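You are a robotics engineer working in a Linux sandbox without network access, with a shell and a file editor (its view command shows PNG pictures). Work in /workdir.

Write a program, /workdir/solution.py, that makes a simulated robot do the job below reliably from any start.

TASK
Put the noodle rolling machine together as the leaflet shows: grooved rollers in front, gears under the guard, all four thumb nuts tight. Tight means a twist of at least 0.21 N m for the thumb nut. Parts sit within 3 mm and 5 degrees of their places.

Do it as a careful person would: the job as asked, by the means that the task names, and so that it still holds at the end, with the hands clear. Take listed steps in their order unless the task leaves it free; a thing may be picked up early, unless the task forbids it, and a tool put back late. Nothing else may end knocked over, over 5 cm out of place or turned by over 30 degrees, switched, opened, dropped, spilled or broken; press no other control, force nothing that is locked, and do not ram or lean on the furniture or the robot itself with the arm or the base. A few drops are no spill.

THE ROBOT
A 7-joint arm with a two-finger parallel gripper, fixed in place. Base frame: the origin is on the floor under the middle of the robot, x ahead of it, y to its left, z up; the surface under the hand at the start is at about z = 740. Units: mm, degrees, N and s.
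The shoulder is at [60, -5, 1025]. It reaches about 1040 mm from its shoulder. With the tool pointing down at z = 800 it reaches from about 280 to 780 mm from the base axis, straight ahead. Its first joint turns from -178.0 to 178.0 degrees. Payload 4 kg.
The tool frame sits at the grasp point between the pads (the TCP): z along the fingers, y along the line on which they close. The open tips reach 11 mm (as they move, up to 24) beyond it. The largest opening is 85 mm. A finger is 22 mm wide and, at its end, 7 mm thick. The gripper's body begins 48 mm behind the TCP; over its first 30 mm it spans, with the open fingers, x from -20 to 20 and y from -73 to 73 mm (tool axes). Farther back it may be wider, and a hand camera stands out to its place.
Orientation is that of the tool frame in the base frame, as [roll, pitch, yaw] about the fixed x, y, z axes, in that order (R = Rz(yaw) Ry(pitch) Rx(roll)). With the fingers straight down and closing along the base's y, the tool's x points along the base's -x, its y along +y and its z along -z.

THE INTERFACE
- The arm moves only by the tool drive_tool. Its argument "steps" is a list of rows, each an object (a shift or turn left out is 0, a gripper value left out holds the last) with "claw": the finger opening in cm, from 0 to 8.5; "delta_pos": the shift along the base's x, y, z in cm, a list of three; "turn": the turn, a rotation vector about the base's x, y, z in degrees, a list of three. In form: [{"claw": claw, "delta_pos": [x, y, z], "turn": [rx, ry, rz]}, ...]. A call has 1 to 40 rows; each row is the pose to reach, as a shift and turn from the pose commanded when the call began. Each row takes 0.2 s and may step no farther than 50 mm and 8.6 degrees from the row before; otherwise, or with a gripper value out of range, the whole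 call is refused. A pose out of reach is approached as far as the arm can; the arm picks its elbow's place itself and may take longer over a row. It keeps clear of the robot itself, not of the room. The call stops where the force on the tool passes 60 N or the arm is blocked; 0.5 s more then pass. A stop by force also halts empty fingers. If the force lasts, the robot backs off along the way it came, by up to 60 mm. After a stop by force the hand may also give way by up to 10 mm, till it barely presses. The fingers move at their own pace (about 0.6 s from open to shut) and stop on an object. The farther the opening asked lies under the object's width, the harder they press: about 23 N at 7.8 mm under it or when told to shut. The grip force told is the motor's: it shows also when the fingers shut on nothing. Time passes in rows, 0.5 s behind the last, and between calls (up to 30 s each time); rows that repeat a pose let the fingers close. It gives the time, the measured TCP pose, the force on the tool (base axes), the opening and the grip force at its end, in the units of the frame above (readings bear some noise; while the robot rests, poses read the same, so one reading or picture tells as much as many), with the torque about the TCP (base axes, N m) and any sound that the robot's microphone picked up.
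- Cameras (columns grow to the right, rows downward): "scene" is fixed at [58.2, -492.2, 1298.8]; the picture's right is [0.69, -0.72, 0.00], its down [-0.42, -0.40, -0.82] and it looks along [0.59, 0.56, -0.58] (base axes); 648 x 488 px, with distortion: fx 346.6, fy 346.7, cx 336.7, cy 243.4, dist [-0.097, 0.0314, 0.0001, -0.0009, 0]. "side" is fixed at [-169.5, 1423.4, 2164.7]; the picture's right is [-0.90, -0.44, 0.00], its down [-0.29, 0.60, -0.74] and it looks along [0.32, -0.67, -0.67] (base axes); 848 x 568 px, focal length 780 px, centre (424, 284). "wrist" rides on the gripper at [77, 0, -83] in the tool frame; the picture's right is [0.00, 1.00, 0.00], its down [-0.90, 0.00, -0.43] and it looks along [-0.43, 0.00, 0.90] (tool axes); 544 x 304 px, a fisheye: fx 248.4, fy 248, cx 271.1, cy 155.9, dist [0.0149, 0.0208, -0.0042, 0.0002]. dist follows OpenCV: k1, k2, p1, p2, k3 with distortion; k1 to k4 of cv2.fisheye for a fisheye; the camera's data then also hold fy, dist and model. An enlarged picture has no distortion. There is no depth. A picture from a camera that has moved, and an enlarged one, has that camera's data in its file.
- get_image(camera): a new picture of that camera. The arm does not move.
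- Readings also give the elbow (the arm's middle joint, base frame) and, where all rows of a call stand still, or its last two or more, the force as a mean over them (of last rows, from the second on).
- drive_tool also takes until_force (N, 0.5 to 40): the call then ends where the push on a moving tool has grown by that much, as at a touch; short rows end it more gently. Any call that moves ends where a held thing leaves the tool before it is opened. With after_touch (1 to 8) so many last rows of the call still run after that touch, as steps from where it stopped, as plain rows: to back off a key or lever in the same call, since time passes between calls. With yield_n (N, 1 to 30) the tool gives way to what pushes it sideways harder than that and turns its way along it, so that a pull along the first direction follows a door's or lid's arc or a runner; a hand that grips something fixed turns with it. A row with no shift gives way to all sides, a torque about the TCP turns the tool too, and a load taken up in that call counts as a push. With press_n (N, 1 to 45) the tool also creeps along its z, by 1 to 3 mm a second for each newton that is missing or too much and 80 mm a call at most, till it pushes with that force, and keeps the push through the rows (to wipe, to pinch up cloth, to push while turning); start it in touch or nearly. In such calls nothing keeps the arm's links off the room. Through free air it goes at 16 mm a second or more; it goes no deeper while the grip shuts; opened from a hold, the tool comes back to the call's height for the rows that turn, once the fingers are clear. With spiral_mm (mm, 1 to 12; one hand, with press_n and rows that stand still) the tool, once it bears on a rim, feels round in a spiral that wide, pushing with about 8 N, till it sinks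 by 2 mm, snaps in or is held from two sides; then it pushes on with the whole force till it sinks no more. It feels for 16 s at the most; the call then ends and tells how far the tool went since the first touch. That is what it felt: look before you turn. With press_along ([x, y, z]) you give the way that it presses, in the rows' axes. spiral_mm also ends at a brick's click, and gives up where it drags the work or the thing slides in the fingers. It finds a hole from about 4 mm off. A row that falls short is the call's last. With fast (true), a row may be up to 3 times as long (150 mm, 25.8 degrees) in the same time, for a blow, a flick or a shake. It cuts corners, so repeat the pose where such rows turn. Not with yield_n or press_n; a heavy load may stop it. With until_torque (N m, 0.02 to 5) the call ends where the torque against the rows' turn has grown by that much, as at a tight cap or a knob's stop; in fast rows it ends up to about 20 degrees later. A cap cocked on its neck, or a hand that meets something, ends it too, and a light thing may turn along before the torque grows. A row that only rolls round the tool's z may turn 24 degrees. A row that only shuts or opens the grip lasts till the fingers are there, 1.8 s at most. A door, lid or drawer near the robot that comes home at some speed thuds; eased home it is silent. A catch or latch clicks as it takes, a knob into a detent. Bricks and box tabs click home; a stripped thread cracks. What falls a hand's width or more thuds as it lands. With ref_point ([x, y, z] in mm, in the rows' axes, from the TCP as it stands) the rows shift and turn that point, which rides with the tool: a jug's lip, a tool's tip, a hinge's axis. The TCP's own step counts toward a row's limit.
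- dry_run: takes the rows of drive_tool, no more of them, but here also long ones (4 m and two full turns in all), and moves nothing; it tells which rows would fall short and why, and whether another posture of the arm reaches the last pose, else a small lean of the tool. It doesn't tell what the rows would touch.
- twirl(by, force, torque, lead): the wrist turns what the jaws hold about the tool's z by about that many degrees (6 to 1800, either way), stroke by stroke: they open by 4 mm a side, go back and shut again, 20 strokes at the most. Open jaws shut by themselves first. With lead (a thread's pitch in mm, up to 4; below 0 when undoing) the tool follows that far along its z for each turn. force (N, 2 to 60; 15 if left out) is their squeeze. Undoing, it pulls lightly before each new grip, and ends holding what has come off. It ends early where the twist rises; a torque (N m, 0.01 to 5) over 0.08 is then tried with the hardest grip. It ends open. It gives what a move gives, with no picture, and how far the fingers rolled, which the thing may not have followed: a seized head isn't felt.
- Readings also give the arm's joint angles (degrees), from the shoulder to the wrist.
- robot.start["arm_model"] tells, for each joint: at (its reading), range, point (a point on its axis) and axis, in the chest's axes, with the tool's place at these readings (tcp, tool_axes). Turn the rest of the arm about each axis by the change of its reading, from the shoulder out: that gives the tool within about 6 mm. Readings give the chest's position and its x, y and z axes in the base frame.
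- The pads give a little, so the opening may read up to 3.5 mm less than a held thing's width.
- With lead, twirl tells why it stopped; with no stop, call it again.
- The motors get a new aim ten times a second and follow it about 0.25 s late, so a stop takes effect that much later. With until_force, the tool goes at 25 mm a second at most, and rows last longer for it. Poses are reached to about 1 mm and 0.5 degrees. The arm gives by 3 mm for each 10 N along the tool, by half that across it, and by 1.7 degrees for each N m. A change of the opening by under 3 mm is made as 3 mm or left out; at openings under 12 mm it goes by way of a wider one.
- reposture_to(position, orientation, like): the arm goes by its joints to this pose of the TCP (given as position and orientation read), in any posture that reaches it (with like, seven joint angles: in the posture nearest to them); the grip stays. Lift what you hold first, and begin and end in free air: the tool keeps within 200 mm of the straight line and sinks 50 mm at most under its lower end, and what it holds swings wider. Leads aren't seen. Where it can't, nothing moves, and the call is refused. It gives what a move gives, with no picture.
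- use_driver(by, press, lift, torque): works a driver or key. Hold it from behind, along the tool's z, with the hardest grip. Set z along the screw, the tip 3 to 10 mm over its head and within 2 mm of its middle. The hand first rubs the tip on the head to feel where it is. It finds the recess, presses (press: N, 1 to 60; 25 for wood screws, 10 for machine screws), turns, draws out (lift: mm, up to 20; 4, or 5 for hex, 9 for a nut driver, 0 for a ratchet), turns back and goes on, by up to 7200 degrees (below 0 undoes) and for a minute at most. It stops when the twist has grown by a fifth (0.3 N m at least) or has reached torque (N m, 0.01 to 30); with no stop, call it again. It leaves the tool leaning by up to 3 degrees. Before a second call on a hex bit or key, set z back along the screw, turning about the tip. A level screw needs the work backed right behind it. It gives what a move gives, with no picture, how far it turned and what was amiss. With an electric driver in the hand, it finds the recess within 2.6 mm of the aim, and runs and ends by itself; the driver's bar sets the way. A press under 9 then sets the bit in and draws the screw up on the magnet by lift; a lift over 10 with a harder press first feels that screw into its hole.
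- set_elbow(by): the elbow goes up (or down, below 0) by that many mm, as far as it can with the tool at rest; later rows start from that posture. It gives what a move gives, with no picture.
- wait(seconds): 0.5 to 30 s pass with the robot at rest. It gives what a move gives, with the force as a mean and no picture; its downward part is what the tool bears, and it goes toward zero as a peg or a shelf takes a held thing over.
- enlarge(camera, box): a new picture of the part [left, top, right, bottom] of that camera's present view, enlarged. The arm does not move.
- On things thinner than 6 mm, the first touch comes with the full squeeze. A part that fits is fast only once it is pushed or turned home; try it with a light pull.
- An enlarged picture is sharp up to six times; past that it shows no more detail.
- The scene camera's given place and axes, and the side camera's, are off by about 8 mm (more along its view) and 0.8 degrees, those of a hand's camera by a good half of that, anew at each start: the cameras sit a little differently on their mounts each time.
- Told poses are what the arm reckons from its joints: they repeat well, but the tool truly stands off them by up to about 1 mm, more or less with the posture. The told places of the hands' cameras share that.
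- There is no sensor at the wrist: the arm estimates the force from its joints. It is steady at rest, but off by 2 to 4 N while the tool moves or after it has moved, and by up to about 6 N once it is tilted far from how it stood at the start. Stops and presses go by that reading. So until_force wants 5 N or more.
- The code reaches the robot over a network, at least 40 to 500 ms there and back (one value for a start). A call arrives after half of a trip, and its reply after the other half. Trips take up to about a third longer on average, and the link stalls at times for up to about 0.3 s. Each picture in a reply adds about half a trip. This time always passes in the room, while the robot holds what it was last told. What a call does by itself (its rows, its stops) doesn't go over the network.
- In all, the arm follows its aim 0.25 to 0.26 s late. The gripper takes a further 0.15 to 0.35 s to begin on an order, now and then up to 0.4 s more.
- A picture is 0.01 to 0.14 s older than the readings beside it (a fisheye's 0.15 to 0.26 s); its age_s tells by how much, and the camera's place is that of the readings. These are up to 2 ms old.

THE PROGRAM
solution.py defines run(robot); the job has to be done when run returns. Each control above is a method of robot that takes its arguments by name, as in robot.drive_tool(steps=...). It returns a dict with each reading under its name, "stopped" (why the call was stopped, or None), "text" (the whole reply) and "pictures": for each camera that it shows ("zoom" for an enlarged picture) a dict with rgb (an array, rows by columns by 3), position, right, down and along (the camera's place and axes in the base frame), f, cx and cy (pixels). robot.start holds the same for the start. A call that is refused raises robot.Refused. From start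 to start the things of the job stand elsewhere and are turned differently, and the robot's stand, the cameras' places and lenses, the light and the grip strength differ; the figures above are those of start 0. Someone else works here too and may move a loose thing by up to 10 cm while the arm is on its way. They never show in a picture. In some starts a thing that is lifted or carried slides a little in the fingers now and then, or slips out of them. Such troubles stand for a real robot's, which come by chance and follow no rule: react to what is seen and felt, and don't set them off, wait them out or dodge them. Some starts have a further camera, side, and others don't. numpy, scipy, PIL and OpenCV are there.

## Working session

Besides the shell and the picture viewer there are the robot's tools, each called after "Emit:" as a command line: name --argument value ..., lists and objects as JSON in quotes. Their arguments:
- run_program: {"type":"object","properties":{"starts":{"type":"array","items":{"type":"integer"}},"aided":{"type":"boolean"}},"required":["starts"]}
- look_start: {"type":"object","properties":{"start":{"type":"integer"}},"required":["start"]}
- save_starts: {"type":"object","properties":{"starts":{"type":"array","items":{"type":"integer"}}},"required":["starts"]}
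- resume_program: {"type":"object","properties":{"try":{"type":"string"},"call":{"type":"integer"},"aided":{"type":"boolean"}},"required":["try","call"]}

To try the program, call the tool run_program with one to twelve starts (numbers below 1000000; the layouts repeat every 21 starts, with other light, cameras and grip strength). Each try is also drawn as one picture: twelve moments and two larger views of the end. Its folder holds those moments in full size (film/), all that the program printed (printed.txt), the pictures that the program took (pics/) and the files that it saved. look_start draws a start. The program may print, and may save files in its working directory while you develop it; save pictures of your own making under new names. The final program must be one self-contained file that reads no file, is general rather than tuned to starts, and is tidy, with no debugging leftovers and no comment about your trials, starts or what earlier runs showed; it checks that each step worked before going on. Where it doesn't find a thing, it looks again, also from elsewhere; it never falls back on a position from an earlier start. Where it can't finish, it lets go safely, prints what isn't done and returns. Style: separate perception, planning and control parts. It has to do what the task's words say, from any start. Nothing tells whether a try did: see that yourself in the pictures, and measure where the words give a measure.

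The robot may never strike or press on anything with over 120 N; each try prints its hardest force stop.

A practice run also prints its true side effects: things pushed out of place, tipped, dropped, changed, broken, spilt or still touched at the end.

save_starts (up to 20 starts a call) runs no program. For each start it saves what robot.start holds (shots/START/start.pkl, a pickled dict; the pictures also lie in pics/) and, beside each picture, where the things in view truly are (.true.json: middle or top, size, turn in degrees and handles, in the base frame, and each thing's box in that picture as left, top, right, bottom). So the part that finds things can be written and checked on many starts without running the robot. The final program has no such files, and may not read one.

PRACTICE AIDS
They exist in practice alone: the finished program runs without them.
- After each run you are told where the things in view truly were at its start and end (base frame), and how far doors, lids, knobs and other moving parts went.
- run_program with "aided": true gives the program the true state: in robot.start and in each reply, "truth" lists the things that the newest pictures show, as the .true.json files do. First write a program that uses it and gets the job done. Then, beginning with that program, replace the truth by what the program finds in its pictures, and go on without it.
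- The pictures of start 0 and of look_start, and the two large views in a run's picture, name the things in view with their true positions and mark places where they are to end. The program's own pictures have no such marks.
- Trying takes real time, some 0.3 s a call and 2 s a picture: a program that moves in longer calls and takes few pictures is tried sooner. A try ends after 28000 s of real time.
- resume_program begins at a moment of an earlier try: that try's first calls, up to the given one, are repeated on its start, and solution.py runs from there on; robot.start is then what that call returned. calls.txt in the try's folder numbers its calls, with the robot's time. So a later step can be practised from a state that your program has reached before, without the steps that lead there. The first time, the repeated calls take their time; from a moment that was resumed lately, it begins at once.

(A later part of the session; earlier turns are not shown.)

Emit:
run_program --starts '[3,5,9,12]' --aided true

```text
start 3: the program ran to its end; ended at 1195 s after 469 calls; force stops 0; side effects: none; picture: runs/023_start3/film.png
truly, at the start (base frame, mm): side frame middle [515.0, -100.0, 787.0], turned 55.0 degrees; clamp bar middle [347.0, -250.0, 746.0], turned -175.0 degrees; side frame middle [700.0, -151.0, 787.0], turned -78.0 degrees; clamp bar middle [401.0, 98.0, 746.0], turned 20.0 degrees; grooved roller middle [405.0, 435.0, 764.0], turned -96.0 degrees; grooved roller middle [466.0, 429.0, 764.0], turned -96.0 degrees; smooth roller middle [528.0, 423.0, 764.0], turned -96.0 degrees; drive roller middle [591.0, 432.0, 764.0], turned -96.0 degrees; bearing block middle [512.0, -280.0, 751.0], turned 130.0 degrees; bearing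 block middle [779.0, -236.0, 751.0], turned 67.0 degrees; bearing block middle [380.0, -34.0, 751.0], turned 122.0 degrees; bearing block middle [562.0, -389.0, 751.0], turned 155.0 degrees; gear guard middle [610.0, -221.0, 786.0], turned -90.0 degrees; feed table middle [806.0, 492.0, 771.0], turned 13.0 degrees; hand wheel middle [395.0, 291.0, 782.0], turned 4.0 degrees; thumb nut middle [398.0, -232.0, 747.0], turned -100.0 degrees
truly, at the end (base frame, mm): side frame middle [549.0, 229.0, 801.0], turned 90.0 degrees; clamp bar middle [549.0, 228.0, 854.0], turned -90.0 degrees; side frame middle [549.0, 71.0, 801.0], turned -90.0 degrees; clamp bar middle [550.0, 71.0, 854.0], turned 90.0 degrees; grooved roller middle [520.0, 147.0, 820.0], turned -90.0 degrees; grooved roller middle [519.0, 146.0, 788.0], turned -90.0 degrees; smooth roller middle [580.0, 146.0, 788.0], turned -90.0 degrees; drive roller middle [580.0, 162.0, 820.0], turned -90.0 degrees; bearing block middle [579.0, 229.0, 836.0], turned 90.0 degrees; bearing block middle [579.0, 72.0, 836.0], turned 90.0 degrees; bearing block middle [519.0, 71.0, 836.0], turned 90.0 degrees; bearing block middle [520.0, 230.0, 836.0], turned 90.0 degrees; gear guard middle [610.0, -221.0, 786.0], turned -90.0 degrees; feed table middle [806.0, 492.0, 771.0], turned 13.0 degrees; hand wheel middle [395.0, 291.0, 782.0], turned 4.0 degrees; thumb nut middle [398.0, -232.0, 747.0], turned -100.0 degrees
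calib 8 8 [-8.1   1.19 -1.28  0.11 -0.24  0.56 -3.1   0.15 10.65 -0.56  0.27  0.08] rms 0.93
calib 8 8 [-0.   -0.    0.   -0.   -0.    0.01 -0.01 -0.02  0.01 -0.    0.   -0.01] rms 0.93
Trying again: the grasp on the thumb nut failed.
Trying again: the front left nut isn't seen in its place.
Trying again: the front left nut doesn't go in: None.
Trying again: the front left nut doesn't go in: None.
Trying again: the front left nut doesn't go in: None.
Trying again: the front left nut doesn't go in: None.
Trying again: the front left nut doesn't go in: None.
Trying again: the front left nut doesn't go in: None.
END front left nut Impasse("the front left nut couldn't be fitted")

start 5: the program ran to its end; ended at 1539 s after 553 calls; force stops 0; side effects: none; picture: runs/023_start5/film.png
truly, at the start (base frame, mm): side frame middle [679.0, -291.0, 787.0], turned -57.0 degrees; clamp bar middle [414.0, -169.0, 746.0], turned 157.0 degrees; side frame middle [459.0, -413.0, 787.0], turned -142.0 degrees; clamp bar middle [290.0, -309.0, 746.0], turned -16.0 degrees; grooved roller middle [646.0, 111.0, 764.0], turned -136.0 degrees; grooved roller middle [688.0, 66.0, 764.0], turned -136.0 degrees; smooth roller middle [731.0, 21.0, 764.0], turned -136.0 degrees; drive roller middle [785.0, -13.0, 764.0], turned -136.0 degrees; bearing block middle [394.0, -651.0, 751.0], turned -95.0 degrees; bearing block middle [486.0, -89.0, 751.0], turned 42.0 degrees; bearing block middle [437.0, -304.0, 751.0], turned -127.0 degrees; bearing block middle [367.0, -341.0, 751.0], turned 23.0 degrees; gear guard middle [437.0, -556.0, 786.0], turned -122.0 degrees; feed table middle [965.0, -164.0, 771.0], turned -40.0 degrees; hand wheel middle [809.0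, -127.0, 786.0], turned -127.0 degrees; thumb nut middle [192.0, -382.0, 747.0], turned -155.0 degrees
truly, at the end (base frame, mm): side frame middle [510.0, -269.0, 801.0], turned -135.0 degrees; clamp bar middle [510.0, -268.0, 854.0], turned -135.0 degrees; side frame middle [622.0, -156.0, 801.0], turned -135.0 degrees; clamp bar middle [622.0, -156.0, 854.0], turned -135.0 degrees; grooved roller middle [542.0, -194.0, 788.0], turned -135.0 degrees; grooved roller middle [542.0, -195.0, 820.0], turned -135.0 degrees; smooth roller middle [584.0, -237.0, 788.0], turned -135.0 degrees; drive roller middle [595.0, -226.0, 820.0], turned -135.0 degrees; bearing block middle [530.0, -290.0, 836.0], turned 45.0 degrees; bearing block middle [488.0, -247.0, 836.0], turned 45.0 degrees; bearing block middle [643.0, -178.0, 836.0], turned -135.0 degrees; bearing block middle [601.0, -135.0, 836.0], turned 45.0 degrees; gear guard middle [437.0, -556.0, 786.0], turned -122.0 degrees; feed table middle [965.0, -164.0, 771.0], turned -40.0 degrees; hand wheel middle [809.0, -127.0, 786.0], turned -127.0 degrees; thumb nut middle [192.0, -382.0, 747.0], turned -155.0 degrees
calib 8 8 [ 4.48 -4.8  -6.92 -0.49 -1.12  0.89 -0.61  4.6   9.7  -0.02 -0.06 -0.51] rms 1.28
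calib 8 8 [ 0.   -0.   -0.01 -0.    0.    0.01 -0.02 -0.01  0.01 -0.    0.   -0.01] rms 1.27
Trying again: the bearing block slipped out of the fingers.
Trying again: the bearing block slipped out of the fingers.
Trying again: the rear right block doesn't go in: None.
Trying again: the rear right block doesn't go in: None.
Trying again: the front left nut isn't seen in its place.
Trying again: the front left nut doesn't go in: None.
Trying again: the front left nut doesn't go in: None.
Trying again: the front left nut doesn't go in: None.
Trying again: the front left nut doesn't go in: None.
Trying again: the front left nut doesn't go in: None.
Trying again: the front left nut doesn't go in: None.
END front left nut Impasse("the front left nut couldn't be fitted")

start 9: the program ran to its end; ended at 1570 s after 512 calls; force stops 0; side effects: none; picture: runs/023_start9/film.png
truly, at the start (base frame, mm): side frame middle [652.0, 240.0, 787.0], turned -45.0 degrees; clamp bar middle [389.0, 184.0, 746.0], turned 83.0 degrees; side frame middle [685.0, 190.0, 787.0], turned -42.0 degrees; clamp bar middle [502.0, 110.0, 746.0], turned 114.0 degrees; grooved roller middle [121.0, 423.0, 764.0], turned -37.0 degrees; grooved roller middle [159.0, 473.0, 764.0], turned -37.0 degrees; smooth roller middle [197.0, 522.0, 764.0], turned -37.0 degrees; drive roller middle [222.0, 581.0, 764.0], turned -37.0 degrees; bearing block middle [419.0, 531.0, 751.0], turned -22.0 degrees; bearing block middle [796.0, 74.0, 751.0], turned -154.0 degrees; bearing block middle [644.0, -138.0, 751.0], turned -58.0 degrees; bearing block middle [564.0, 404.0, 751.0], turned -163.0 degrees; gear guard middle [681.0, 91.0, 786.0], turned -51.0 degrees; feed table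 middle [256.0, 689.0, 771.0], turned -41.0 degrees; hand wheel middle [475.0, 815.0, 782.0], turned -65.0 degrees; thumb nut middle [541.0, 39.0, 747.0], turned -31.0 degrees
truly, at the end (base frame, mm): side frame middle [369.0, 410.0, 801.0], turned -45.0 degrees; clamp bar middle [480.0, 298.0, 854.0], turned 135.0 degrees; side frame middle [480.0, 297.0, 801.0], turned -45.0 degrees; clamp bar middle [368.0, 410.0, 854.0], turned 135.0 degrees; grooved roller middle [407.0, 328.0, 820.0], turned -45.0 degrees; grooved roller middle [406.0, 329.0, 788.0], turned -45.0 degrees; smooth roller middle [449.0, 371.0, 788.0], turned -45.0 degrees; drive roller middle [438.0, 382.0, 820.0], turned -45.0 degrees; bearing block middle [391.0, 431.0, 836.0], turned -45.0 degrees; bearing block middle [502.0, 318.0, 836.0], turned -45.0 degrees; bearing block middle [348.0, 388.0, 836.0], turned -45.0 degrees; bearing block middle [459.0, 275.0, 836.0], turned -45.0 degrees; gear guard middle [681.0, 91.0, 786.0], turned -51.0 degrees; feed table middle [256.0, 689.0, 771.0], turned -41.0 degrees; hand wheel middle [475.0, 815.0, 782.0], turned -65.0 degrees; thumb nut middle [541.0, 39.0, 747.0], turned -31.0 degrees
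calib 8 8 [ 0.53  0.32  6.31  0.44  0.04 -0.15  5.99  1.92  6.89 -0.03  0.64  0.22] rms 0.89
calib 8 8 [ 0.    0.   -0.01  0.   -0.   -0.    0.01 -0.01  0.01 -0.   -0.    0.  ] rms 0.88
Trying again: the right frame doesn't go in: None.
Trying again: the rear right block doesn't go in: None.
Trying again: the rear right block doesn't go in: None.
Trying again: the front left nut isn't seen in its place.
Trying again: the front left nut doesn't go in: None.
Trying again: the front left nut doesn't go in: None.
Trying again: the front left nut doesn't go in: None.
Trying again: the front left nut doesn't go in: None.
Trying again: the front left nut doesn't go in: None.
Trying again: the front left nut doesn't go in: None.
END front left nut Impasse("the front left nut couldn't be fitted")

start 12: the program ran to its end; ended at 1234 s after 478 calls; force stops 0; side effects: none; picture: runs/023_start12/film.png
truly, at the start (base frame, mm): side frame middle [537.0, -59.0, 787.0], turned -90.0 degrees; clamp bar middle [331.0, -108.0, 746.0], turned 11.0 degrees; side frame middle [681.0, -138.0, 787.0], turned -92.0 degrees; clamp bar middle [384.0, -105.0, 746.0], turned 0.0 degrees; grooved roller middle [342.0, 420.0, 764.0], turned -96.0 degrees; grooved roller middle [403.0, 413.0, 764.0], turned -96.0 degrees; smooth roller middle [465.0, 406.0, 764.0], turned -96.0 degrees; drive roller middle [528.0, 414.0, 764.0], turned -96.0 degrees; bearing block middle [497.0, -13.0, 751.0], turned -10.0 degrees; bearing block middle [415.0, 4.0, 751.0], turned -91.0 degrees; bearing block middle [566.0, -9.0, 751.0], turned -70.0 degrees; bearing block middle [464.0, -284.0, 751.0], turned 55.0 degrees; gear guard middle [565.0, -279.0, 786.0], turned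 170.0 degrees; feed table middle [771.0, 547.0, 771.0], turned 152.0 degrees; hand wheel middle [666.0, 430.0, 786.0], turned -101.0 degrees; thumb nut middle [347.0, -229.0, 747.0], turned -96.0 degrees
truly, at the end (base frame, mm): side frame middle [500.0, 70.0, 801.0], turned -90.0 degrees; clamp bar middle [500.0, 72.0, 854.0], turned 90.0 degrees; side frame middle [500.0, 229.0, 801.0], turned -90.0 degrees; clamp bar middle [501.0, 228.0, 854.0], turned 90.0 degrees; grooved roller middle [470.0, 145.0, 788.0], turned -90.0 degrees; grooved roller middle [470.0, 146.0, 820.0], turned -90.0 degrees; smooth roller middle [531.0, 146.0, 788.0], turned -90.0 degrees; drive roller middle [531.0, 162.0, 820.0], turned -90.0 degrees; bearing block middle [530.0, 230.0, 836.0], turned 90.0 degrees; bearing block middle [530.0, 70.0, 836.0], turned -90.0 degrees; bearing block middle [470.0, 70.0, 836.0], turned -90.0 degrees; bearing block middle [470.0, 229.0, 836.0], turned 90.0 degrees; gear guard middle [565.0, -279.0, 786.0], turned 170.0 degrees; feed table middle [771.0, 547.0, 771.0], turned 152.0 degrees; hand wheel middle [666.0, 430.0, 786.0], turned -101.0 degrees; thumb nut middle [347.0, -229.0, 747.0], turned -96.0 degrees
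calib 8 8 [10.09  0.61  3.48 -0.1  -0.16  0.55  2.5   0.16  3.11 -0.14  0.7  -0.34] rms 0.89
calib 8 8 [ 0.    0.   -0.    0.01 -0.   -0.01  0.02  0.01 -0.01  0.   -0.    0.01] rms 0.89
Trying again: the front left nut isn't seen in its place.
Trying again: the front left nut doesn't go in: None.
Trying again: the front left nut doesn't go in: None.
Trying again: the front left nut doesn't go in: None.
Trying again: the front left nut doesn't go in: None.
Trying again: the front left nut doesn't go in: None.
Trying again: the front left nut doesn't go in: None.
END front left nut Impasse("the front left nut couldn't be fitted")
```

```bash
cd /workdir; ls -l --time-style=+%H:%M runs/023*/log.txt runs/023*/s/$(ls runs/023_start3/s | sort -n | head -1) 2>/dev/null| cut -c20-; for s in 12 9; do grep -n -A48 'front left nut <-' runs/023_start$s/log.txt | head -48 | cut -c1-190 | grep -v 'stroke [2-8]'; done | head -75
```

```text
agent 16789 16:15 runs/023_start12/log.txt
agent  8201 15:54 runs/023_start12/s/42.pkl
agent 16468 16:14 runs/023_start3/log.txt
agent  8376 15:54 runs/023_start3/s/42.pkl
agent 19086 16:21 runs/023_start5/log.txt
agent  8384 15:54 runs/023_start5/s/42.pkl
agent 18754 16:22 runs/023_start9/log.txt
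126:[293] front left nut <- thumb nut [ 411.21 -269.41  747.3 ] seat w 29 43 lean 0 t 650.6
127-[297]   see thumb nut 0.96 [ 0.04  0.64  0.11 -0.    0.01  1.05]
128-[299]   at grasp [ 0.11 -0.19 -0.52  0.2  -0.1   0.13] None
129-[300]   closed 28.9 33.5 [ 0.11 -0.29 -0.72  0.2  -0.1   0.13] [1.2 2.3 2.8]
130-[304]   hold 0.98 [-0.02 -0.01  0.43 -0.4   0.84 -0.  ] width 28.9 F [0.6 0.7 1. ]
131-[305]   machine [ 0.32  0.14 -0.09 -0.    0.03 -0.08]
132-[310]   aimed [ 0.05  0.63 -0.58 -0.3  -0.14 -0.04]
133-[311]     push left 0.0 off [-0.54  0.04 -0.01] F [0.5 1.9 5.2] None
134-[315]     stroke 0 [-66.39  79.28 133.79] w 28.1 F [ 1.2 -0.8  1.8] [-0.25, 0.22, 0.09] None [68.7, 37.2, 57.9, 103.4, -36.3, 59.9, -62.2]
135-[317]     stroke 1 [-66.59  79.68 132.89] w 28.9 F [1.2 3.6 0.5] [-0.2, 0.25, 0.01] None [69.2, 37.9, 59.6, 103.7, -38.2, 60.6, -59.6]
142-[332]   inspect 0.67 [ 0.76 -0.81  0.26 -0.    0.   -6.17]
143-[334]   inspect 0.59 [-0.69 -1.49  0.33 -0.01  0.01 -0.22]
144-[334] SETBACK the front left nut isn't seen in its place
145:[335] front left nut <- thumb nut [ 440.84 -164.94  747.28] seat w 29 43 lean 0 t 761.6
146-[338]   see thumb nut 0.95 [ 0.4   0.58  0.08 -0.01  0.01  1.93]
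147-[340]   at grasp [-0.49  0.58  0.43 -0.19 -0.01  0.5 ] None
148-[341]   closed 28.9 33.7 [-0.48  0.38  0.13 -0.19 -0.01  0.5 ] [0.2 0.8 2.7]
149-[345]   hold 0.98 [-0.09 -0.11  0.25 -0.67  0.87 -0.  ] width 28.9 F [0.9 1.7 0.5]
150-[346]   machine [ 0.36  0.56 -0.01 -0.02  0.01 -0.09]
151-[353]   aimed [ 0.67  0.48 -0.44 -0.42 -0.09 -0.04]
152-[354]     push left 11.1 off [ -0.79  -0.84 -11.04] F [0.7 0.9 2.3] row 4: force
153-[355]     felt ['the tool went since the first touch: [-0.4, -3.5, -0.5]']
154-[356]     push left 10.7 off [ -4.1    2.11 -10.62] F [2.5 1.1 2.4] row 4: force
155-[357]     felt ['the tool went since the first touch: [0.1, -3.5, -0.8]']
156-[358]     push left 9.7 off [-7.3   4.31 -9.59] F [2.6 2.5 1.7] row 4: force
157-[359]     felt ['the tool went since the first touch: [0.7, -2.9, -0.3]']
158-[360] SETBACK the front left nut doesn't go in: None
159-[364]   hold 1.02 [-0.42 -0.04 -1.2  -0.21  1.08 -0.01] width 28.5 F [0.9 0.6 0.7]
160-[365]   machine [ 0.25  0.21 -0.04 -0.02  0.02 -0.08]
161-[368]   aimed [-0.    0.16 -0.1   0.19 -0.17 -0.26]
162-[369]     push left 10.9 off [ -0.23  -0.07 -10.9 ] F [1.3 1.  2.7] row 4: force
163-[370]     felt ['the tool went since the first touch: [0.6, -3.3, -0.5]']
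164-[371]     push left 10.4 off [ -1.64   2.81 -10.4 ] F [1.2 2.3 1.4] row 4: force
165-[372]     felt ['the tool went since the first touch: [0.6, -3.2, -0.3]']
166-[373]     push left 10.2 off [ -2.44   5.81 -10.22] F [3.2 0.5 0. ] row 4: force
167-[374]     felt ['the tool went since the first touch: [0.5, -3.4, -0.2]']
168-[375] SETBACK the front left nut doesn't go in: None
169-[378]   hold 1.08 [-0.01  0.03 -0.53  0.17  0.28 -0.01] width 28.1 F [2.9 1.9 1.8]
170-[380]     push left 0.3 off [ 0.28 -0.35 -0.3 ] F [1.3 1.5 3.5] row 9: force
171:[382] front left nut <- thumb nut [ 441.59 -164.58  747.05] seat w 29 43 lean 0 t 929.9
172-[386]   see thumb nut 0.93 [ 0.24  0.78  0.06 -0.    0.    1.35]
173-[388]   at grasp [-0.43 -0.67  0.19 -0.3  -0.    0.05] None
152:[335] front left nut <- thumb nut [614.88  -0.66 747.35] seat w 29 43 lean 0 t 907.7
153-[339]   see thumb nut 0.88 [-0.26  0.19  0.01 -0.01  0.01 -3.57]
154-[341]   at grasp [-0.18 -0.08  0.73  0.11 -0.11  0.22] None
155-[342]   closed 28.8 27.1 [-0.19 -0.28  0.33  0.11 -0.11  0.22] [-0.8 -0.1  0.4]
156-[346]   hold 0.97 [ 0.05  0.16 -0.15 -0.24 -0.12  0.  ] width 28.8 F [-0.9 -0.3 -0.9]
157-[347]   machine [ 0.04 -0.04 -0.15 -0.01  0.02 -0.04]
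158-[349]   aimed [ 0.03 -0.16  0.08 -0.21 -0.04 -0.02]
159-[350]     push left 0.1 off [-0.04  0.02 -0.08] F [-0.8  1.9  0. ] row 11: force
160-[354]     stroke 0 [-66.11  78.53 133.28] w 28.0 F [ 1.8 -2.8  1.2] [0.1, -0.22, 0.03] None [97.4, 47.8, 75.5, 102.2, -49.9, 71.0, -50.3]
161-[356]     stroke 1 [-66.25  77.97 133.78] w 28.8 F [ 1.3 -4.2 -0.1] [0.04, -0.28, 0.0] None [98.3, 49.1, 77.6, 102.2, -50.9, 72.2, -49.3]
168-[371]   inspect 0.70 [-1.05 -0.26  0.21 -0.    0.    0.17]
169-[371] SETBACK the front left nut isn't seen in its place
170:[372] front left nut <- thumb nut [708.09 -77.14 747.26] seat w 29 43 lean 0 t 1028.3
171-[376]   see thumb nut 0.98 [-0.5   0.1   0.11 -0.01 -0.    3.19]
172-[378]   at grasp [-0.35  0.21  0.24 -0.2  -0.   -0.07] None
173-[379]   closed 28.3 26.9 [-0.24  0.13 -0.06 -0.2  -0.   -0.07] [-1.3  1.3  0.2]
174-[382]   hold 0.99 [ 0.26  0.09 -0.11 -0.34 -0.01  0.  ] width 28.3 F [-0.5 -0.2 -0.9]
175-[383]   machine [ 0.05  0.01 -0.04  0.    0.02  0.02]
176-[387]   aimed [-0.15 -0.23 -0.25 -0.01  0.17  0.01]
177-[388]     push left 11.3 off [  0.24  -0.31 -11.25] F [-1.6  0.7 -0.6] row 4: force
178-[389]     felt ['the tool went since the first touch: [3.1, -1.7, -0.3]']
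179-[390]     push left 11.3 off [ -0.96   3.33 -11.27] F [-0.9  0.8 -0.4] row 4: force
180-[391]     felt ['the tool went since the first touch: [3.3, -1.6, -0.3]']
181-[392]     push left 10.8 off [ -1.8    6.35 -10.79] F [-2.3  1.6 -0.1] row 4: force
182-[393]     felt ['the tool went since the first touch: [2.3, -2.1, -0.4]']
183-[394] SETBACK the front left nut doesn't go in: None
184-[398]   hold 0.99 [ 0.18  0.02 -0.79  0.08 -0.61  0.  ] width 28.0 F [ 0.1  0.5 -1.9]
185-[399]   machine [-0.08  0.08  0.13  0.    0.01  0.04]
186-[405]   aimed [ 0.42 -0.32  0.08  0.01 -0.12 -0.11]
187-[406]     push left 11.1 off [  0.59  -0.25 -11.07] F [0.4 0.2 0.2] row 5: force
188-[407]     felt ['the tool went since the first touch: [3.2, 1.9, -0.8]']
189-[408]     push left 10.1 off [  3.19   2.16 -10.05] F [ 0.8  1.3 -0.1] row 5: force
190-[409]     felt ['the tool went since the first touch: [2.9, -2.1, -0.2]']
```

```bash
cd /workdir; for s in 3 5 9 12; do grep -E 'stroke|knurl' runs/023_start$s/log.txt | tail -3 | cut -c1-250; done; grep -E '^32[6-9]|^33[0-1]' runs/023_start12/q.txt | cut -c1-300
```

```text
[321]     stroke 6 [-67.63  83.18 132.96] w 28.1 F [-11.2  11.6   1.8] [0.35, 0.05, 0.01] None [66.4, 49.7, 71.6, 94.2, -50.9, 75.2, -52.5]
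[323]     stroke 7 [-69.93  89.08 133.65] w 28.9 F [-17.1  26.    2.2] [0.29, 0.03, -0.01] None [67.4, 50.6, 73.5, 94.5, -52.7, 76.4, -51.5]
[325]     stroke 8 [-52.71  55.59 132.28] w 0.0 F [-0.1 -1.1 -0.4] [-0.03, -0.1, -0.05] row 4: the held thing left the tool; the commanded pose is now the measured one [-2.2, 41.1, -43.7, 90.3, 28.5, 61.5, 36.3]
[407]     stroke 4 [-63.81  74.88 133.74] w 28.9 F [-10.3 -12.4   1.9] [-0.21, 0.51, 0.28] None [26.2, 61.4, 84.0, 85.6, -60.3, 85.6, -51.8]
[409]     stroke 5 [-62.12  71.62 133.64] w 28.1 F [-13.1 -22.9   2.9] [-0.09, 0.43, 0.21] None [20.7, 48.9, 61.0, 84.8, -41.4, 71.0, -64.2]
[411]     stroke 6 [-76.09 103.27 132.68] w 0.0 F [4.7 5.1 0.5] [0.26, 0.23, 0.28] None [24.7, 51.3, 65.2, 83.9, -46.1, 74.0, -62.7]
[364]     stroke 5 [-66.11  75.28 133.78] w 28.0 F [  8.5 -18.4  -0.4] [-0.17, -0.44, 0.12] None [100.1, 54.4, 84.0, 101.4, -54.0, 77.1, -46.7]
[366]     stroke 6 [-65.82  68.49 133.88] w 28.3 F [ 21.2 -25.4  -0.8] [-0.51, -0.53, 0.11] None [100.5, 55.5, 85.3, 101.4, -53.8, 77.2, -46.9]
[368]     stroke 7 [-64.64 104.91 132.78] w 0.0 F [-2.9  2.7  1.2] [0.31, -0.3, -0.01] None [103.5, 55.4, 84.6, 100.8, -55.4, 77.7, -48.7]
[325]     stroke 5 [-68.79  83.98 133.39] w 28.1 F [-11.9  19.9   0.8] [0.07, 0.07, 0.03] None [72.7, 42.7, 69.1, 104.1, -46.5, 66.6, -51.8]
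[327]     stroke 6 [-68.88  84.88 133.29] w 28.1 F [-14.5  27.3   0.3] [0.25, -0.03, 0.09] None [72.3, 44.3, 71.2, 103.6, -48.8, 69.7, -49.2]
[329]     stroke 7 [-57.59  53.08 132.51] w 0.0 F [1.7 2.5 2.5] [-0.49, 0.29, -0.01] row 6: the held thing left the tool; the commanded pose is now the measured one [8.4, 30.7, -26.7, 101.3, 14.9, 52.4, 22.2]
326 drive_tool t=740.3 [441.0, 217.2, 887.8] [179.9, -1.6, 127.4] q=[-13.2, 53.2, -76.7, 100.0, 53.1, 72.3, 50.8] el=[382.0, -85.7, 1281.9] F=[1.0, 0.0, 1.4] w=40.0 
327 drive_tool t=744.4 [431.5, 234.9, 887.1] [179.9, 3.6, -64.3] q=[72.3, 44.3, 71.2, 103.6, -48.8, 69.7, -49.2] el=[160.1, 281.1, 1320.9] F=[-14.5, 27.3, 0.3] w=28.1 
328 drive_tool t=749.0 [444.0, 211.5, 887.4] [179.8, -1.8, 126.9] q=[-13.6, 51.1, -73.9, 100.2, 50.9, 69.9, 53.0] el=[372.0, -86.0, 1293.9] F=[1.2, 1.1, 1.0] w=39.6 
329 drive_tool t=751.9 [442.8, 203.1, 886.3] [-178.3, -0.2, 63.4] q=[8.4, 30.7, -26.7, 101.3, 14.9, 52.4, 22.2] el=[270.9, 25.0, 1388.1] F=[1.7, 2.5, 2.5] w=0.0 stopped in row 6: the held thing left the tool; the commanded pose is now the measured one
330 drive_tool t=753.8 [441.1, 197.6, 884.6] [-178.3, 0.4, 63.5] q=[8.3, 30.8, -26.6, 101.7, 15.2, 52.6, 22.4] el=[270.9, 25.0, 1388.1] F=[-1.0, -6.4, -0.1] w=39.6 
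331 drive_tool t=755.5 [444.6, 202.8, 946.8] [-178.3, -0.3, 63.4] q=[6.9, 26.1, -28.4, 95.8, 11.9, 62.0, 24.8] el=[242.0, 16.1, 1404.0] F=[1.4, 2.0, 0.4] w=40.0 
```

```bash
cd /workdir; for s in 3 5 9 12; do echo == $s; awk '/front left nut <-/{n++} n<2' runs/023_start$s/log.txt | grep -B7 -A3 SETBACK | grep -v stroke| cut -c1-170 | head -60; done
```

```text
== 3
[276]   aimed [ 0.25  0.24 -0.06 -0.03 -0.17 -0.03]
[277]     push left 0.6 off [ 0.72  0.47 -0.65] F [-0.4 -1.   4.1] None
[280]   inspect 0.89 [ 0.62  0.   -0.02  0.01 -0.   -0.05]
[280] front left nut <- thumb nut [ 414.61 -317.12  748.67] seat w 29 43 lean 0 t 594.6
[284]   see thumb nut 0.91 [-0.67 -0.18  0.05 -0.   -0.01  1.68]
[286]   at grasp [-0.03  0.16  0.29 -0.11 -0.01  0.32] None
[287]   closed 0.0 17.4 [ 0.01 -0.04 -0.01 -0.01 -0.    0.22] [0.3 0.1 0.7]
[289] SETBACK the grasp on the thumb nut failed
== 5
[185]     felt ['the tool went since the first touch: [1.9, 1.0, 0.0]', 'row 3: it sank and bears again, or is held from two sides; the commanded pose is now the measured
[186]     push left 2.4 off [ 1.14 -1.55 -2.4 ] F [-1.1 -0.7  2.5] row 5: force
[189]   inspect 0.88 [-1.56  0.05  0.13  0.    0.01 -0.21]
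[189] rear left block <- bearing block [485.57 -89.72 751.92] seat w 24.8 38.8 lean 0 t 449.6
[192]   see bearing block 0.98 [ 0.76 -0.2   0.04 -0.07  0.01  0.57]
[194]   at grasp [ 0.18  0.22  0.16 -0.09  0.42  0.36] None
[195]   closed 25.1 35.3 [ 0.1   0.15 -0.04 -0.09  0.42  0.36] [-1.2  0.5  0.8]
[196] SETBACK the bearing block slipped out of the fingers
[197] rear left block <- bearing block [ 393.29 -651.95  751.85] seat w 24.8 38.8 lean 15 t 467.0
[200]   see bearing block 0.86 [ 0.91 -0.28  0.09 -0.06 -0.04  2.25]
[202]   at grasp [ 0.72 -0.42 -0.03  0.14  0.13 -0.23] None
[203]   closed 25.1 35.4 [ 0.71 -0.31 -0.34  0.14  0.23 -0.23] [-1.1  0.4  1. ]
[205]    SOUND ['heard: thud']
[205] SETBACK the bearing block slipped out of the fingers
[206] rear left block <- bearing block [ 435.7  -304.03  751.84] bench w 22 36 lean 0 t 488.7
[210]   see bearing block 0.96 [ 0.15 -1.15 -0.03 -0.01 -0.01 -0.23]
[212]   at grasp [-0.06 -0.05  0.07 -0.2  -0.09 -0.03] None
--
[292]   aimed [-0.2  -0.06 -0.02 -0.03  0.05 -0.18]
[293]     push left 3.2 off [ 1.07  0.46 -3.  ] F [0.7 0.8 2.7] row 20: force
[294]     felt ['the tool went since the first touch: [-0.9, 1.4, -0.2]']
[295]     push left 3.1 off [ 0.15 -0.46 -3.14] F [-1.7 -0.2  1. ] row 4: force
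[296]     felt ['the tool went since the first touch: [1.4, -1.3, 0.0]']
[297]     push left 2.8 off [ 1.78 -0.1  -2.39] F [-0.7 -0.5  3.3] row 5: force
[298]     felt ['the tool went since the first touch: [-1.9, 1.5, -0.1]', 'row 3: it sank and bears again, or is held from two sides; the commanded pose is now the measur
[299] SETBACK the rear right block doesn't go in: None
[302]   hold 1.04 [ 0.51 -0.35 -0.59 -0.29 -0.54  0.51] width 25.1 F [-0.3  0.3 -1.1]
[303]   machine [-1.18  0.23 -0.97 -0.04 -0.    0.49]
[306]   aimed [ 0.18  0.12  0.03 -0.28  0.13 -0.47]
[307]     push left 3.5 off [ 1.14 -0.57 -3.3 ] F [ 0.2 -1.7  3.1] row 18: force
[308]     felt ['the tool went since the first touch: [0.2, -1.6, 0.0]']
[309]     push left 3.5 off [ 2.35  0.73 -2.97] F [0.4 0.2 2.7] row 4: force
[310]     felt ['the tool went since the first touch: [1.8, 0.7, 0.1]', 'row 3: it sank and bears again, or is held from two sides; the commanded pose is now the measured
[311]     push left 3.5 off [ 3.33 -1.09 -2.68] F [ 1.2 -1.4  0.5] row 5: force
[312]     felt ['the tool went since the first touch: [-0.9, -0.4, -0.2]']
[313] SETBACK the rear right block doesn't go in: None
[317]   hold 1.06 [-0.69  0.29  0.43  0.5   0.42 -0.49] width 25.1 F [-0.8 -2.4  0.6]
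[319]     push left 2.1 off [ 1.08 -0.29 -1.92] F [-0.7  0.1  1.8] row 9: force
[321] rear right block <- bearing block [ 320.26 -670.83  751.88] seat w 24.8 38.8 lean 15 t 805.4
--
[414]   inspect 0.57 [-2.61 -0.27  0.06 -0.    0.    1.5 ]
[414] SETBACK the front left nut isn't seen in its place
== 9
[79]   aimed [ 0.18 -0.22  0.21 -1.43  0.15 -0.05]
[80]     push left 103.8 off [ -11.54    1.29 -103.46] F [ 0.1  1.9 -4.6] row 8: force
[81]     felt []
[82]     push left 24.0 off [ -5.53   0.34 -23.81] F [ 2.1  2.1 -6. ] row 4: force
[83]     felt ['the tool went since the first touch: [-0.2, 0.3, -0.9]']
[84]     push left 7.0 off [-4.83 -0.55 -6.83] F [ 1.5 -0.2 -2.8] row 4: force
[85]     felt ['the tool went since the first touch: [2.0, 0.5, -0.9]']
[86] SETBACK the right frame doesn't go in: None
[89]   hold 0.90 [ 4.39  0.05  6.93  0.93 -0.99 -0.21] width 17.9 F [ 0.   0.7 -6.9]
[90]   machine [ 0.   -0.27  0.21 -0.01 -0.02  0.  ]
[95]   aimed [ 0.16  0.02  0.22 -0.12  0.13  0.16]
--
[241]   aimed [ 0.16 -0.09  0.16 -0.21 -0.11 -0.11]
[242]     push left 4.3 off [ 1.68 -0.42 -4.03] F [0.9 0.5 1.8] row 18: force
[243]     felt ['the tool went since the first touch: [1.3, 1.1, 0.1]', 'row 3: it sank and bears again, or is held from two sides; the commanded pose is now the measured
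[244]     push left 4.4 off [ 3.28  0.07 -3.69] F [ 1.   0.  -0.1] row 4: force
[245]     felt ['the tool went since the first touch: [-1.7, 0.8, -0.4]']
[246]     push left 4.0 off [ 2.21 -1.9  -3.56] F [ 1.  -0.2  0.4] row 5: force
[247]     felt ['the tool went since the first touch: [1.4, -1.8, 0.0]', 'row 3: it sank and bears again, or is held from two sides; the commanded pose is now the measure
[248] SETBACK the rear right block doesn't go in: None
[251]   hold 0.99 [-0.33  0.02  1.47  0.38 -0.8   0.19] width 25.2 F [-0.7  0.8 -0.9]
[252]   machine [-0.4  -0.52 -0.36 -0.05  0.   -0.06]
[259]   aimed [-0.53  0.08  0.25 -0.21 -0.01 -0.31]
[260]     push left 2.9 off [ 0.83  0.29 -2.8 ] F [-0.1 -0.3  0.6] row 21: force
[261]     felt ['the tool went since the first touch: [1.5, 1.6, 0.0]', 'row 3: it sank and bears again, or is held from two sides; the commanded pose is now the measured
[262]     push left 3.0 off [ 3.44  0.14 -2.14] F [ 0.9 -0.1 -0.9] row 5: force
[263]     felt ['the tool went since the first touch: [-2.4, 0.2, -0.1]', 'row 3: it sank and bears again, or is held from two sides; the commanded pose is now the measur
[264]     push left 2.9 off [ 2.11 -1.62 -2.43] F [0.1 0.  0.2] row 5: force
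[265]     felt ['the tool went since the first touch: [-0.5, -1.7, -0.4]']
[266] SETBACK the rear right block doesn't go in: None
[270]   hold 1.07 [-0.89 -0.02  2.47  0.05 -0.26 -0.23] width 25.2 F [-0.6 -0.2 -1.3]
[272]     push left 1.9 off [ 0.26 -0.74 -1.87] F [-0.7  0.9  4.2] None
[274] rear right block <- bearing block [796.77  74.96 750.89] seat w 24.8 38.8 lean 15 t 765.4
--
[371]   inspect 0.70 [-1.05 -0.26  0.21 -0.    0.    0.17]
[371] SETBACK the front left nut isn't seen in its place
== 12
[332]   inspect 0.67 [ 0.76 -0.81  0.26 -0.    0.   -6.17]
[334]   inspect 0.59 [-0.69 -1.49  0.33 -0.01  0.01 -0.22]
[334] SETBACK the front left nut isn't seen in its place
```

```bash
cd /workdir; cat dev/x_noise.py; sed -n 100,103p runs/023_start12/calls.txt | cut -c1-400; grep -l x_noise -r runs/*/solution.py 2>/dev/null; grep -l "def run" runs/01[2-6]*/solution.py | xargs grep -c "noise"; for r in runs/01[2-6]*; do echo $r; head -c 700 $r/log.txt; done | head -50
```

```text
def run(robot):
    np.set_printoptions(precision=1,suppress=True,linewidth=200)
    arm=Arm(robot); T=pose_of([10,500,1080,0,0,30])
    arm.follow(path_through([stance_of(arm.tool,arm.roll),stance_of(T)]))
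    def rel(d,n=1,hold=2,**kw):
        rows=[dict(delta_pos=list(np.array(d)*(i+1)/n/10)) for i in range(n)]; rows+=[rows[-1]]*hold
        arm.reply=robot.drive_tool(steps=rows,**kw)
    for name,d,n,hold,kw in (('0.05',(0,0,.05),1,2,{}),('0.3',(0,0,.3),1,2,{}),('1',(0,0,1),1,2,{}),('5',(0,0,5),2,2,{}),('5 hold 8',(0,0,5),2,8,{}),('30',(0,0,30),2,2,{}),('5 force',(0,0,5),2,2,dict(until_force=8)),('5 yield',(0,0,5),2,2,dict(yield_n=8))):
        ref=arm.tool; E=[]
        for k in range(14):
            s=(-1)**k; rel(np.array(d)*s,n,hold,**kw); ref=moved(ref,np.array(d)*s); E.append(untwist(inverse(ref)@arm.tool))
        E=np.array(E); print(name,'std',np.round(E.std(0)*100),'diff std',np.round(np.diff(E,axis=0).std(0)*100),'x',E[:,0],'z',E[:,2])
100 245.1 s drive_tool
101 246.8 s drive_tool
102 246.9 s enlarge
103 248.6 s drive_tool
runs/012_start1/solution.py:0
runs/013_start1/solution.py:0
runs/014_start1/solution.py:0
runs/015_start1/solution.py:0
runs/016_start1/solution.py:0
runs/012_start1
[32] start [-84.1 -41.1 -76.8  69.4 -57.  100.6  39.3] [53.86 13.98  0.   70.82 -0.13 77.3  -0.5 ] 56.1 [ 360.2  412.2 1167.3]
[33] home [-134.8  -24.3 -104.5   78.4  -23.6   94.6   27.1] [-0.03 11.6   0.   79.79 -0.   88.41  0.23] 61.9 [ 460.    -0.2 1120.1]
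[34] rep [-2.5 11.8 -3.1 79.6  0.6 88.7 -0.5] [-0.   11.69  0.   79.7  -0.   88.6   0.  ] 68.6 [ 459.6    0.  1119.9]
[34] time_s: 68.6
position: [459.6, 0.0, 1119.9]
orientation: [-180.0, 0.0, 0.0]
force: [-0.4, -0.5, 0.2]
torque: [0.22, -0.06, 0.0]
gripper_width: 85.2
gripper_force: 0.0
joint angles: [-2.5, 11.8, -3.1, 
[35] at [ 33.1  37.1 -27.7  87.1  18.7  60.7  44.6] [49.99 33.81  0.   87.9  -0.02 58.52 59.92] 73.1 [381.7 383.3 89runs/013_start1
[41] missing []
[41] left frame <- side frame seat w 18 32 lean 0 t 67.8
[45]   see side frame 0.91 [-0.34  0.2  -0.02 -0.04  0.04  0.11]
[47]   at grasp [ 0.02 -0.21 -0.53 -0.27  0.06  0.38]
[48]   closed 18.0 26.6 [ 0.05  0.09 -0.73 -0.27  0.06  0.38] [-0.5 -0.3  0.8]
[51]   hold 0.82 [-0.18 -0.04  1.28  0.03  0.17 -0.13] width 18.0 F [ 0.6  0.  -7.2]
[52]   machine [ 0.24  0.04  0.14 -0.02 -0.03 -0.02]
[57]   aimed [-0.22  0.3   0.45 -0.15 -0.12  0.14]
[58]     push left 116.9 off [  -1.03    0.21 -116.85] F [ 0.3  1.2 -6. ] None
[59]     push left 2.6 off [-0.23  0.18 -2.55] F [ 0.   1.2 -6.1] None
[60]     push left -1.2 off [-0.51  0.48  1.25] F [-0.8  0.  -5.8] None
[63]   inspect 0.9runs/014_start1
[1] time_s: 485.1
position: [499.3, 79.5, 874.8]
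orientation: [180.0, 0.4, 0.2]
force: [1.1, -0.5, 0.0]
mean force: [-1.37, 0.65, 5.53]
torque: [0.06, 0.03, -0.22]
gripper_width: 18.0
gripper_force: 27.1
joint angles: [10.1, 30.0, 0.0, 100.7, -0.1, 49.7, -9.7]
elbow: [268.0, 31.2, 1389.2]
joints allow a turn about the tool's z of: [220.0, -240.0]
the tool went since the first touch: [-1.9, 0.3, -12.1]
chest position: [-0.1, -0.1, 1024.9]
chest axes: [[1.0, 0.0, 0.0], [0.0, 1.0, 0.0], [0.0, 0.0, 1.0]]
stopped in row 3: it sank and bears again, or is held from two sides; the commanded pose is now the measured one
[2] time_s: 486.3
position: [499.3, 79.5, 874.8]
orientation: [180.0, 0.4, 0.2]
fruns/015_start1
[252] left bar <- clamp bar seat w 17.8 26.8 lean 0 t 448.2
[255]   see clamp bar 0.94 [ 0.73  0.3  -0.14 -0.04  0.   -0.12]
[257]   at grasp [ 0.75  0.54  0.11 -0.1  -0.24  0.  ]
[258]   closed 18.0 26.7 [ 0.84  0.43  0.01 -0.1  -0.24  0.  ] [ 0.2  1.1 -0.6]
[261]   hold 0.95 [-0.33 -0.05  0.01 -0.01  0.39 -0.11] width 18.0 F [-0.5  0.1 -2.9]
[262]   machine [-0.1   0.38  0.43  0.03  0.04 -0.09]
```

```bash
cd /workdir; grep -l "diff std" runs/*/printed.txt; grep -h "diff std" runs/*/printed.txt | cut -c1-260; grep -h -o "the commanded pose[^;]*" runs/*/q.txt | sed 's/ *$//' | sort | uniq -c
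```

```text
runs/010_start4/printed.txt
0.05 std [2. 2. 4. 0. 0. 0.] diff std [3. 3. 7. 0. 0. 0.] x [-0.  -0.  -0.  -0.  -0.  -0.  -0.   0.1 -0.  -0.  -0.  -0.  -0.  -0. ] z [-0.   0.   0.1 -0.1  0.1  0.   0.1 -0.   0.1  0.   0.1  0.   0.1  0. ]
0.3 std [ 3.  2. 15.  0.  0.  0.] diff std [ 4.  4. 30.  0.  0.  0.] x [0.  0.  0.  0.1 0.  0.  0.1 0.  0.  0.  0.  0.  0.  0. ] z [ 0.3  0.   0.3 -0.   0.3  0.   0.3  0.   0.3  0.   0.3  0.   0.3  0. ]
1 std [ 9. 14. 18.  0.  0.  3.] diff std [13. 19. 13.  0.  0.  6.] x [ 0.1 -0.1  0.  -0.   0.  -0.1 -0.1 -0.1  0.2  0.1  0.1  0.1 -0.1  0.1] z [ 0.1 -0.1 -0.  -0.1 -0.  -0.2 -0.2 -0.4 -0.4 -0.3 -0.3 -0.2 -0.5 -0.5]
5 std [15. 15. 25.  0.  3.  4.] diff std [17. 18. 41.  0.  4.  7.] x [-0.2 -0.1 -0.4 -0.3 -0.1 -0.  -0.1  0.  -0.2 -0.1 -0.4 -0.2 -0.1  0.1] z [ 0.1 -0.2  0.  -0.2  0.  -0.2  0.1  0.3 -0.1  0.3  0.6 -0.3  0.3 -0.2]
5 hold 8 std [16. 24. 26.  0.  0.  3.] diff std [20. 33. 46.  0.  0.  6.] x [-0.2 -0.  -0.2 -0.2 -0.4  0.  -0.2 -0.   0.1 -0.  -0.3 -0.3 -0.5 -0.2] z [ 0.5 -0.1  0.6 -0.1  0.6 -0.   0.2  0.5  0.3  0.7  0.4  0.4  0.6  0.2]
30 std [32. 22. 27.  0.  4.  5.] diff std [50. 34. 44.  0.  7.  9.] x [-0.1 -0.2 -0.3  0.1 -0.3  0.   0.  -0.9 -0.1 -0.3 -0.9 -0.2 -0.7 -0.4] z [ 0.5  0.6  0.1  0.7  0.2  0.2  0.3  0.  -0.1  0.7  0.   0.5  0.3  0.7]
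5 force std [25. 30. 25.  0.  0.  5.] diff std [17. 35. 28.  0.  0.  7.] x [ 0.2  0.2  0.4  0.6  0.5  0.7  0.4  0.4  0.3 -0.1 -0.  -0.1 -0.   0.1] z [-0.  -0.3 -0.7 -0.8 -0.7 -0.9 -0.7 -0.6 -0.7 -0.7 -0.3 -0.6 -0.3 -0.9]
5 yield std [18. 27. 29.  0.  0.  3.] diff std [23. 37. 42.  0.  0.  6.] x [ 0.1  0.1  0.1 -0.2  0.4 -0.  -0.1  0.2  0.2  0.2  0.2  0.3  0.4  0.5] z [0.5 0.1 0.3 0.6 0.3 0.5 1.2 0.4 0.8 0.3 0.6 0.1 0.2 0.2]
     28 the commanded pose is now the measured one
    149 the commanded pose now lies on the row's line, as far along as the tool got
```

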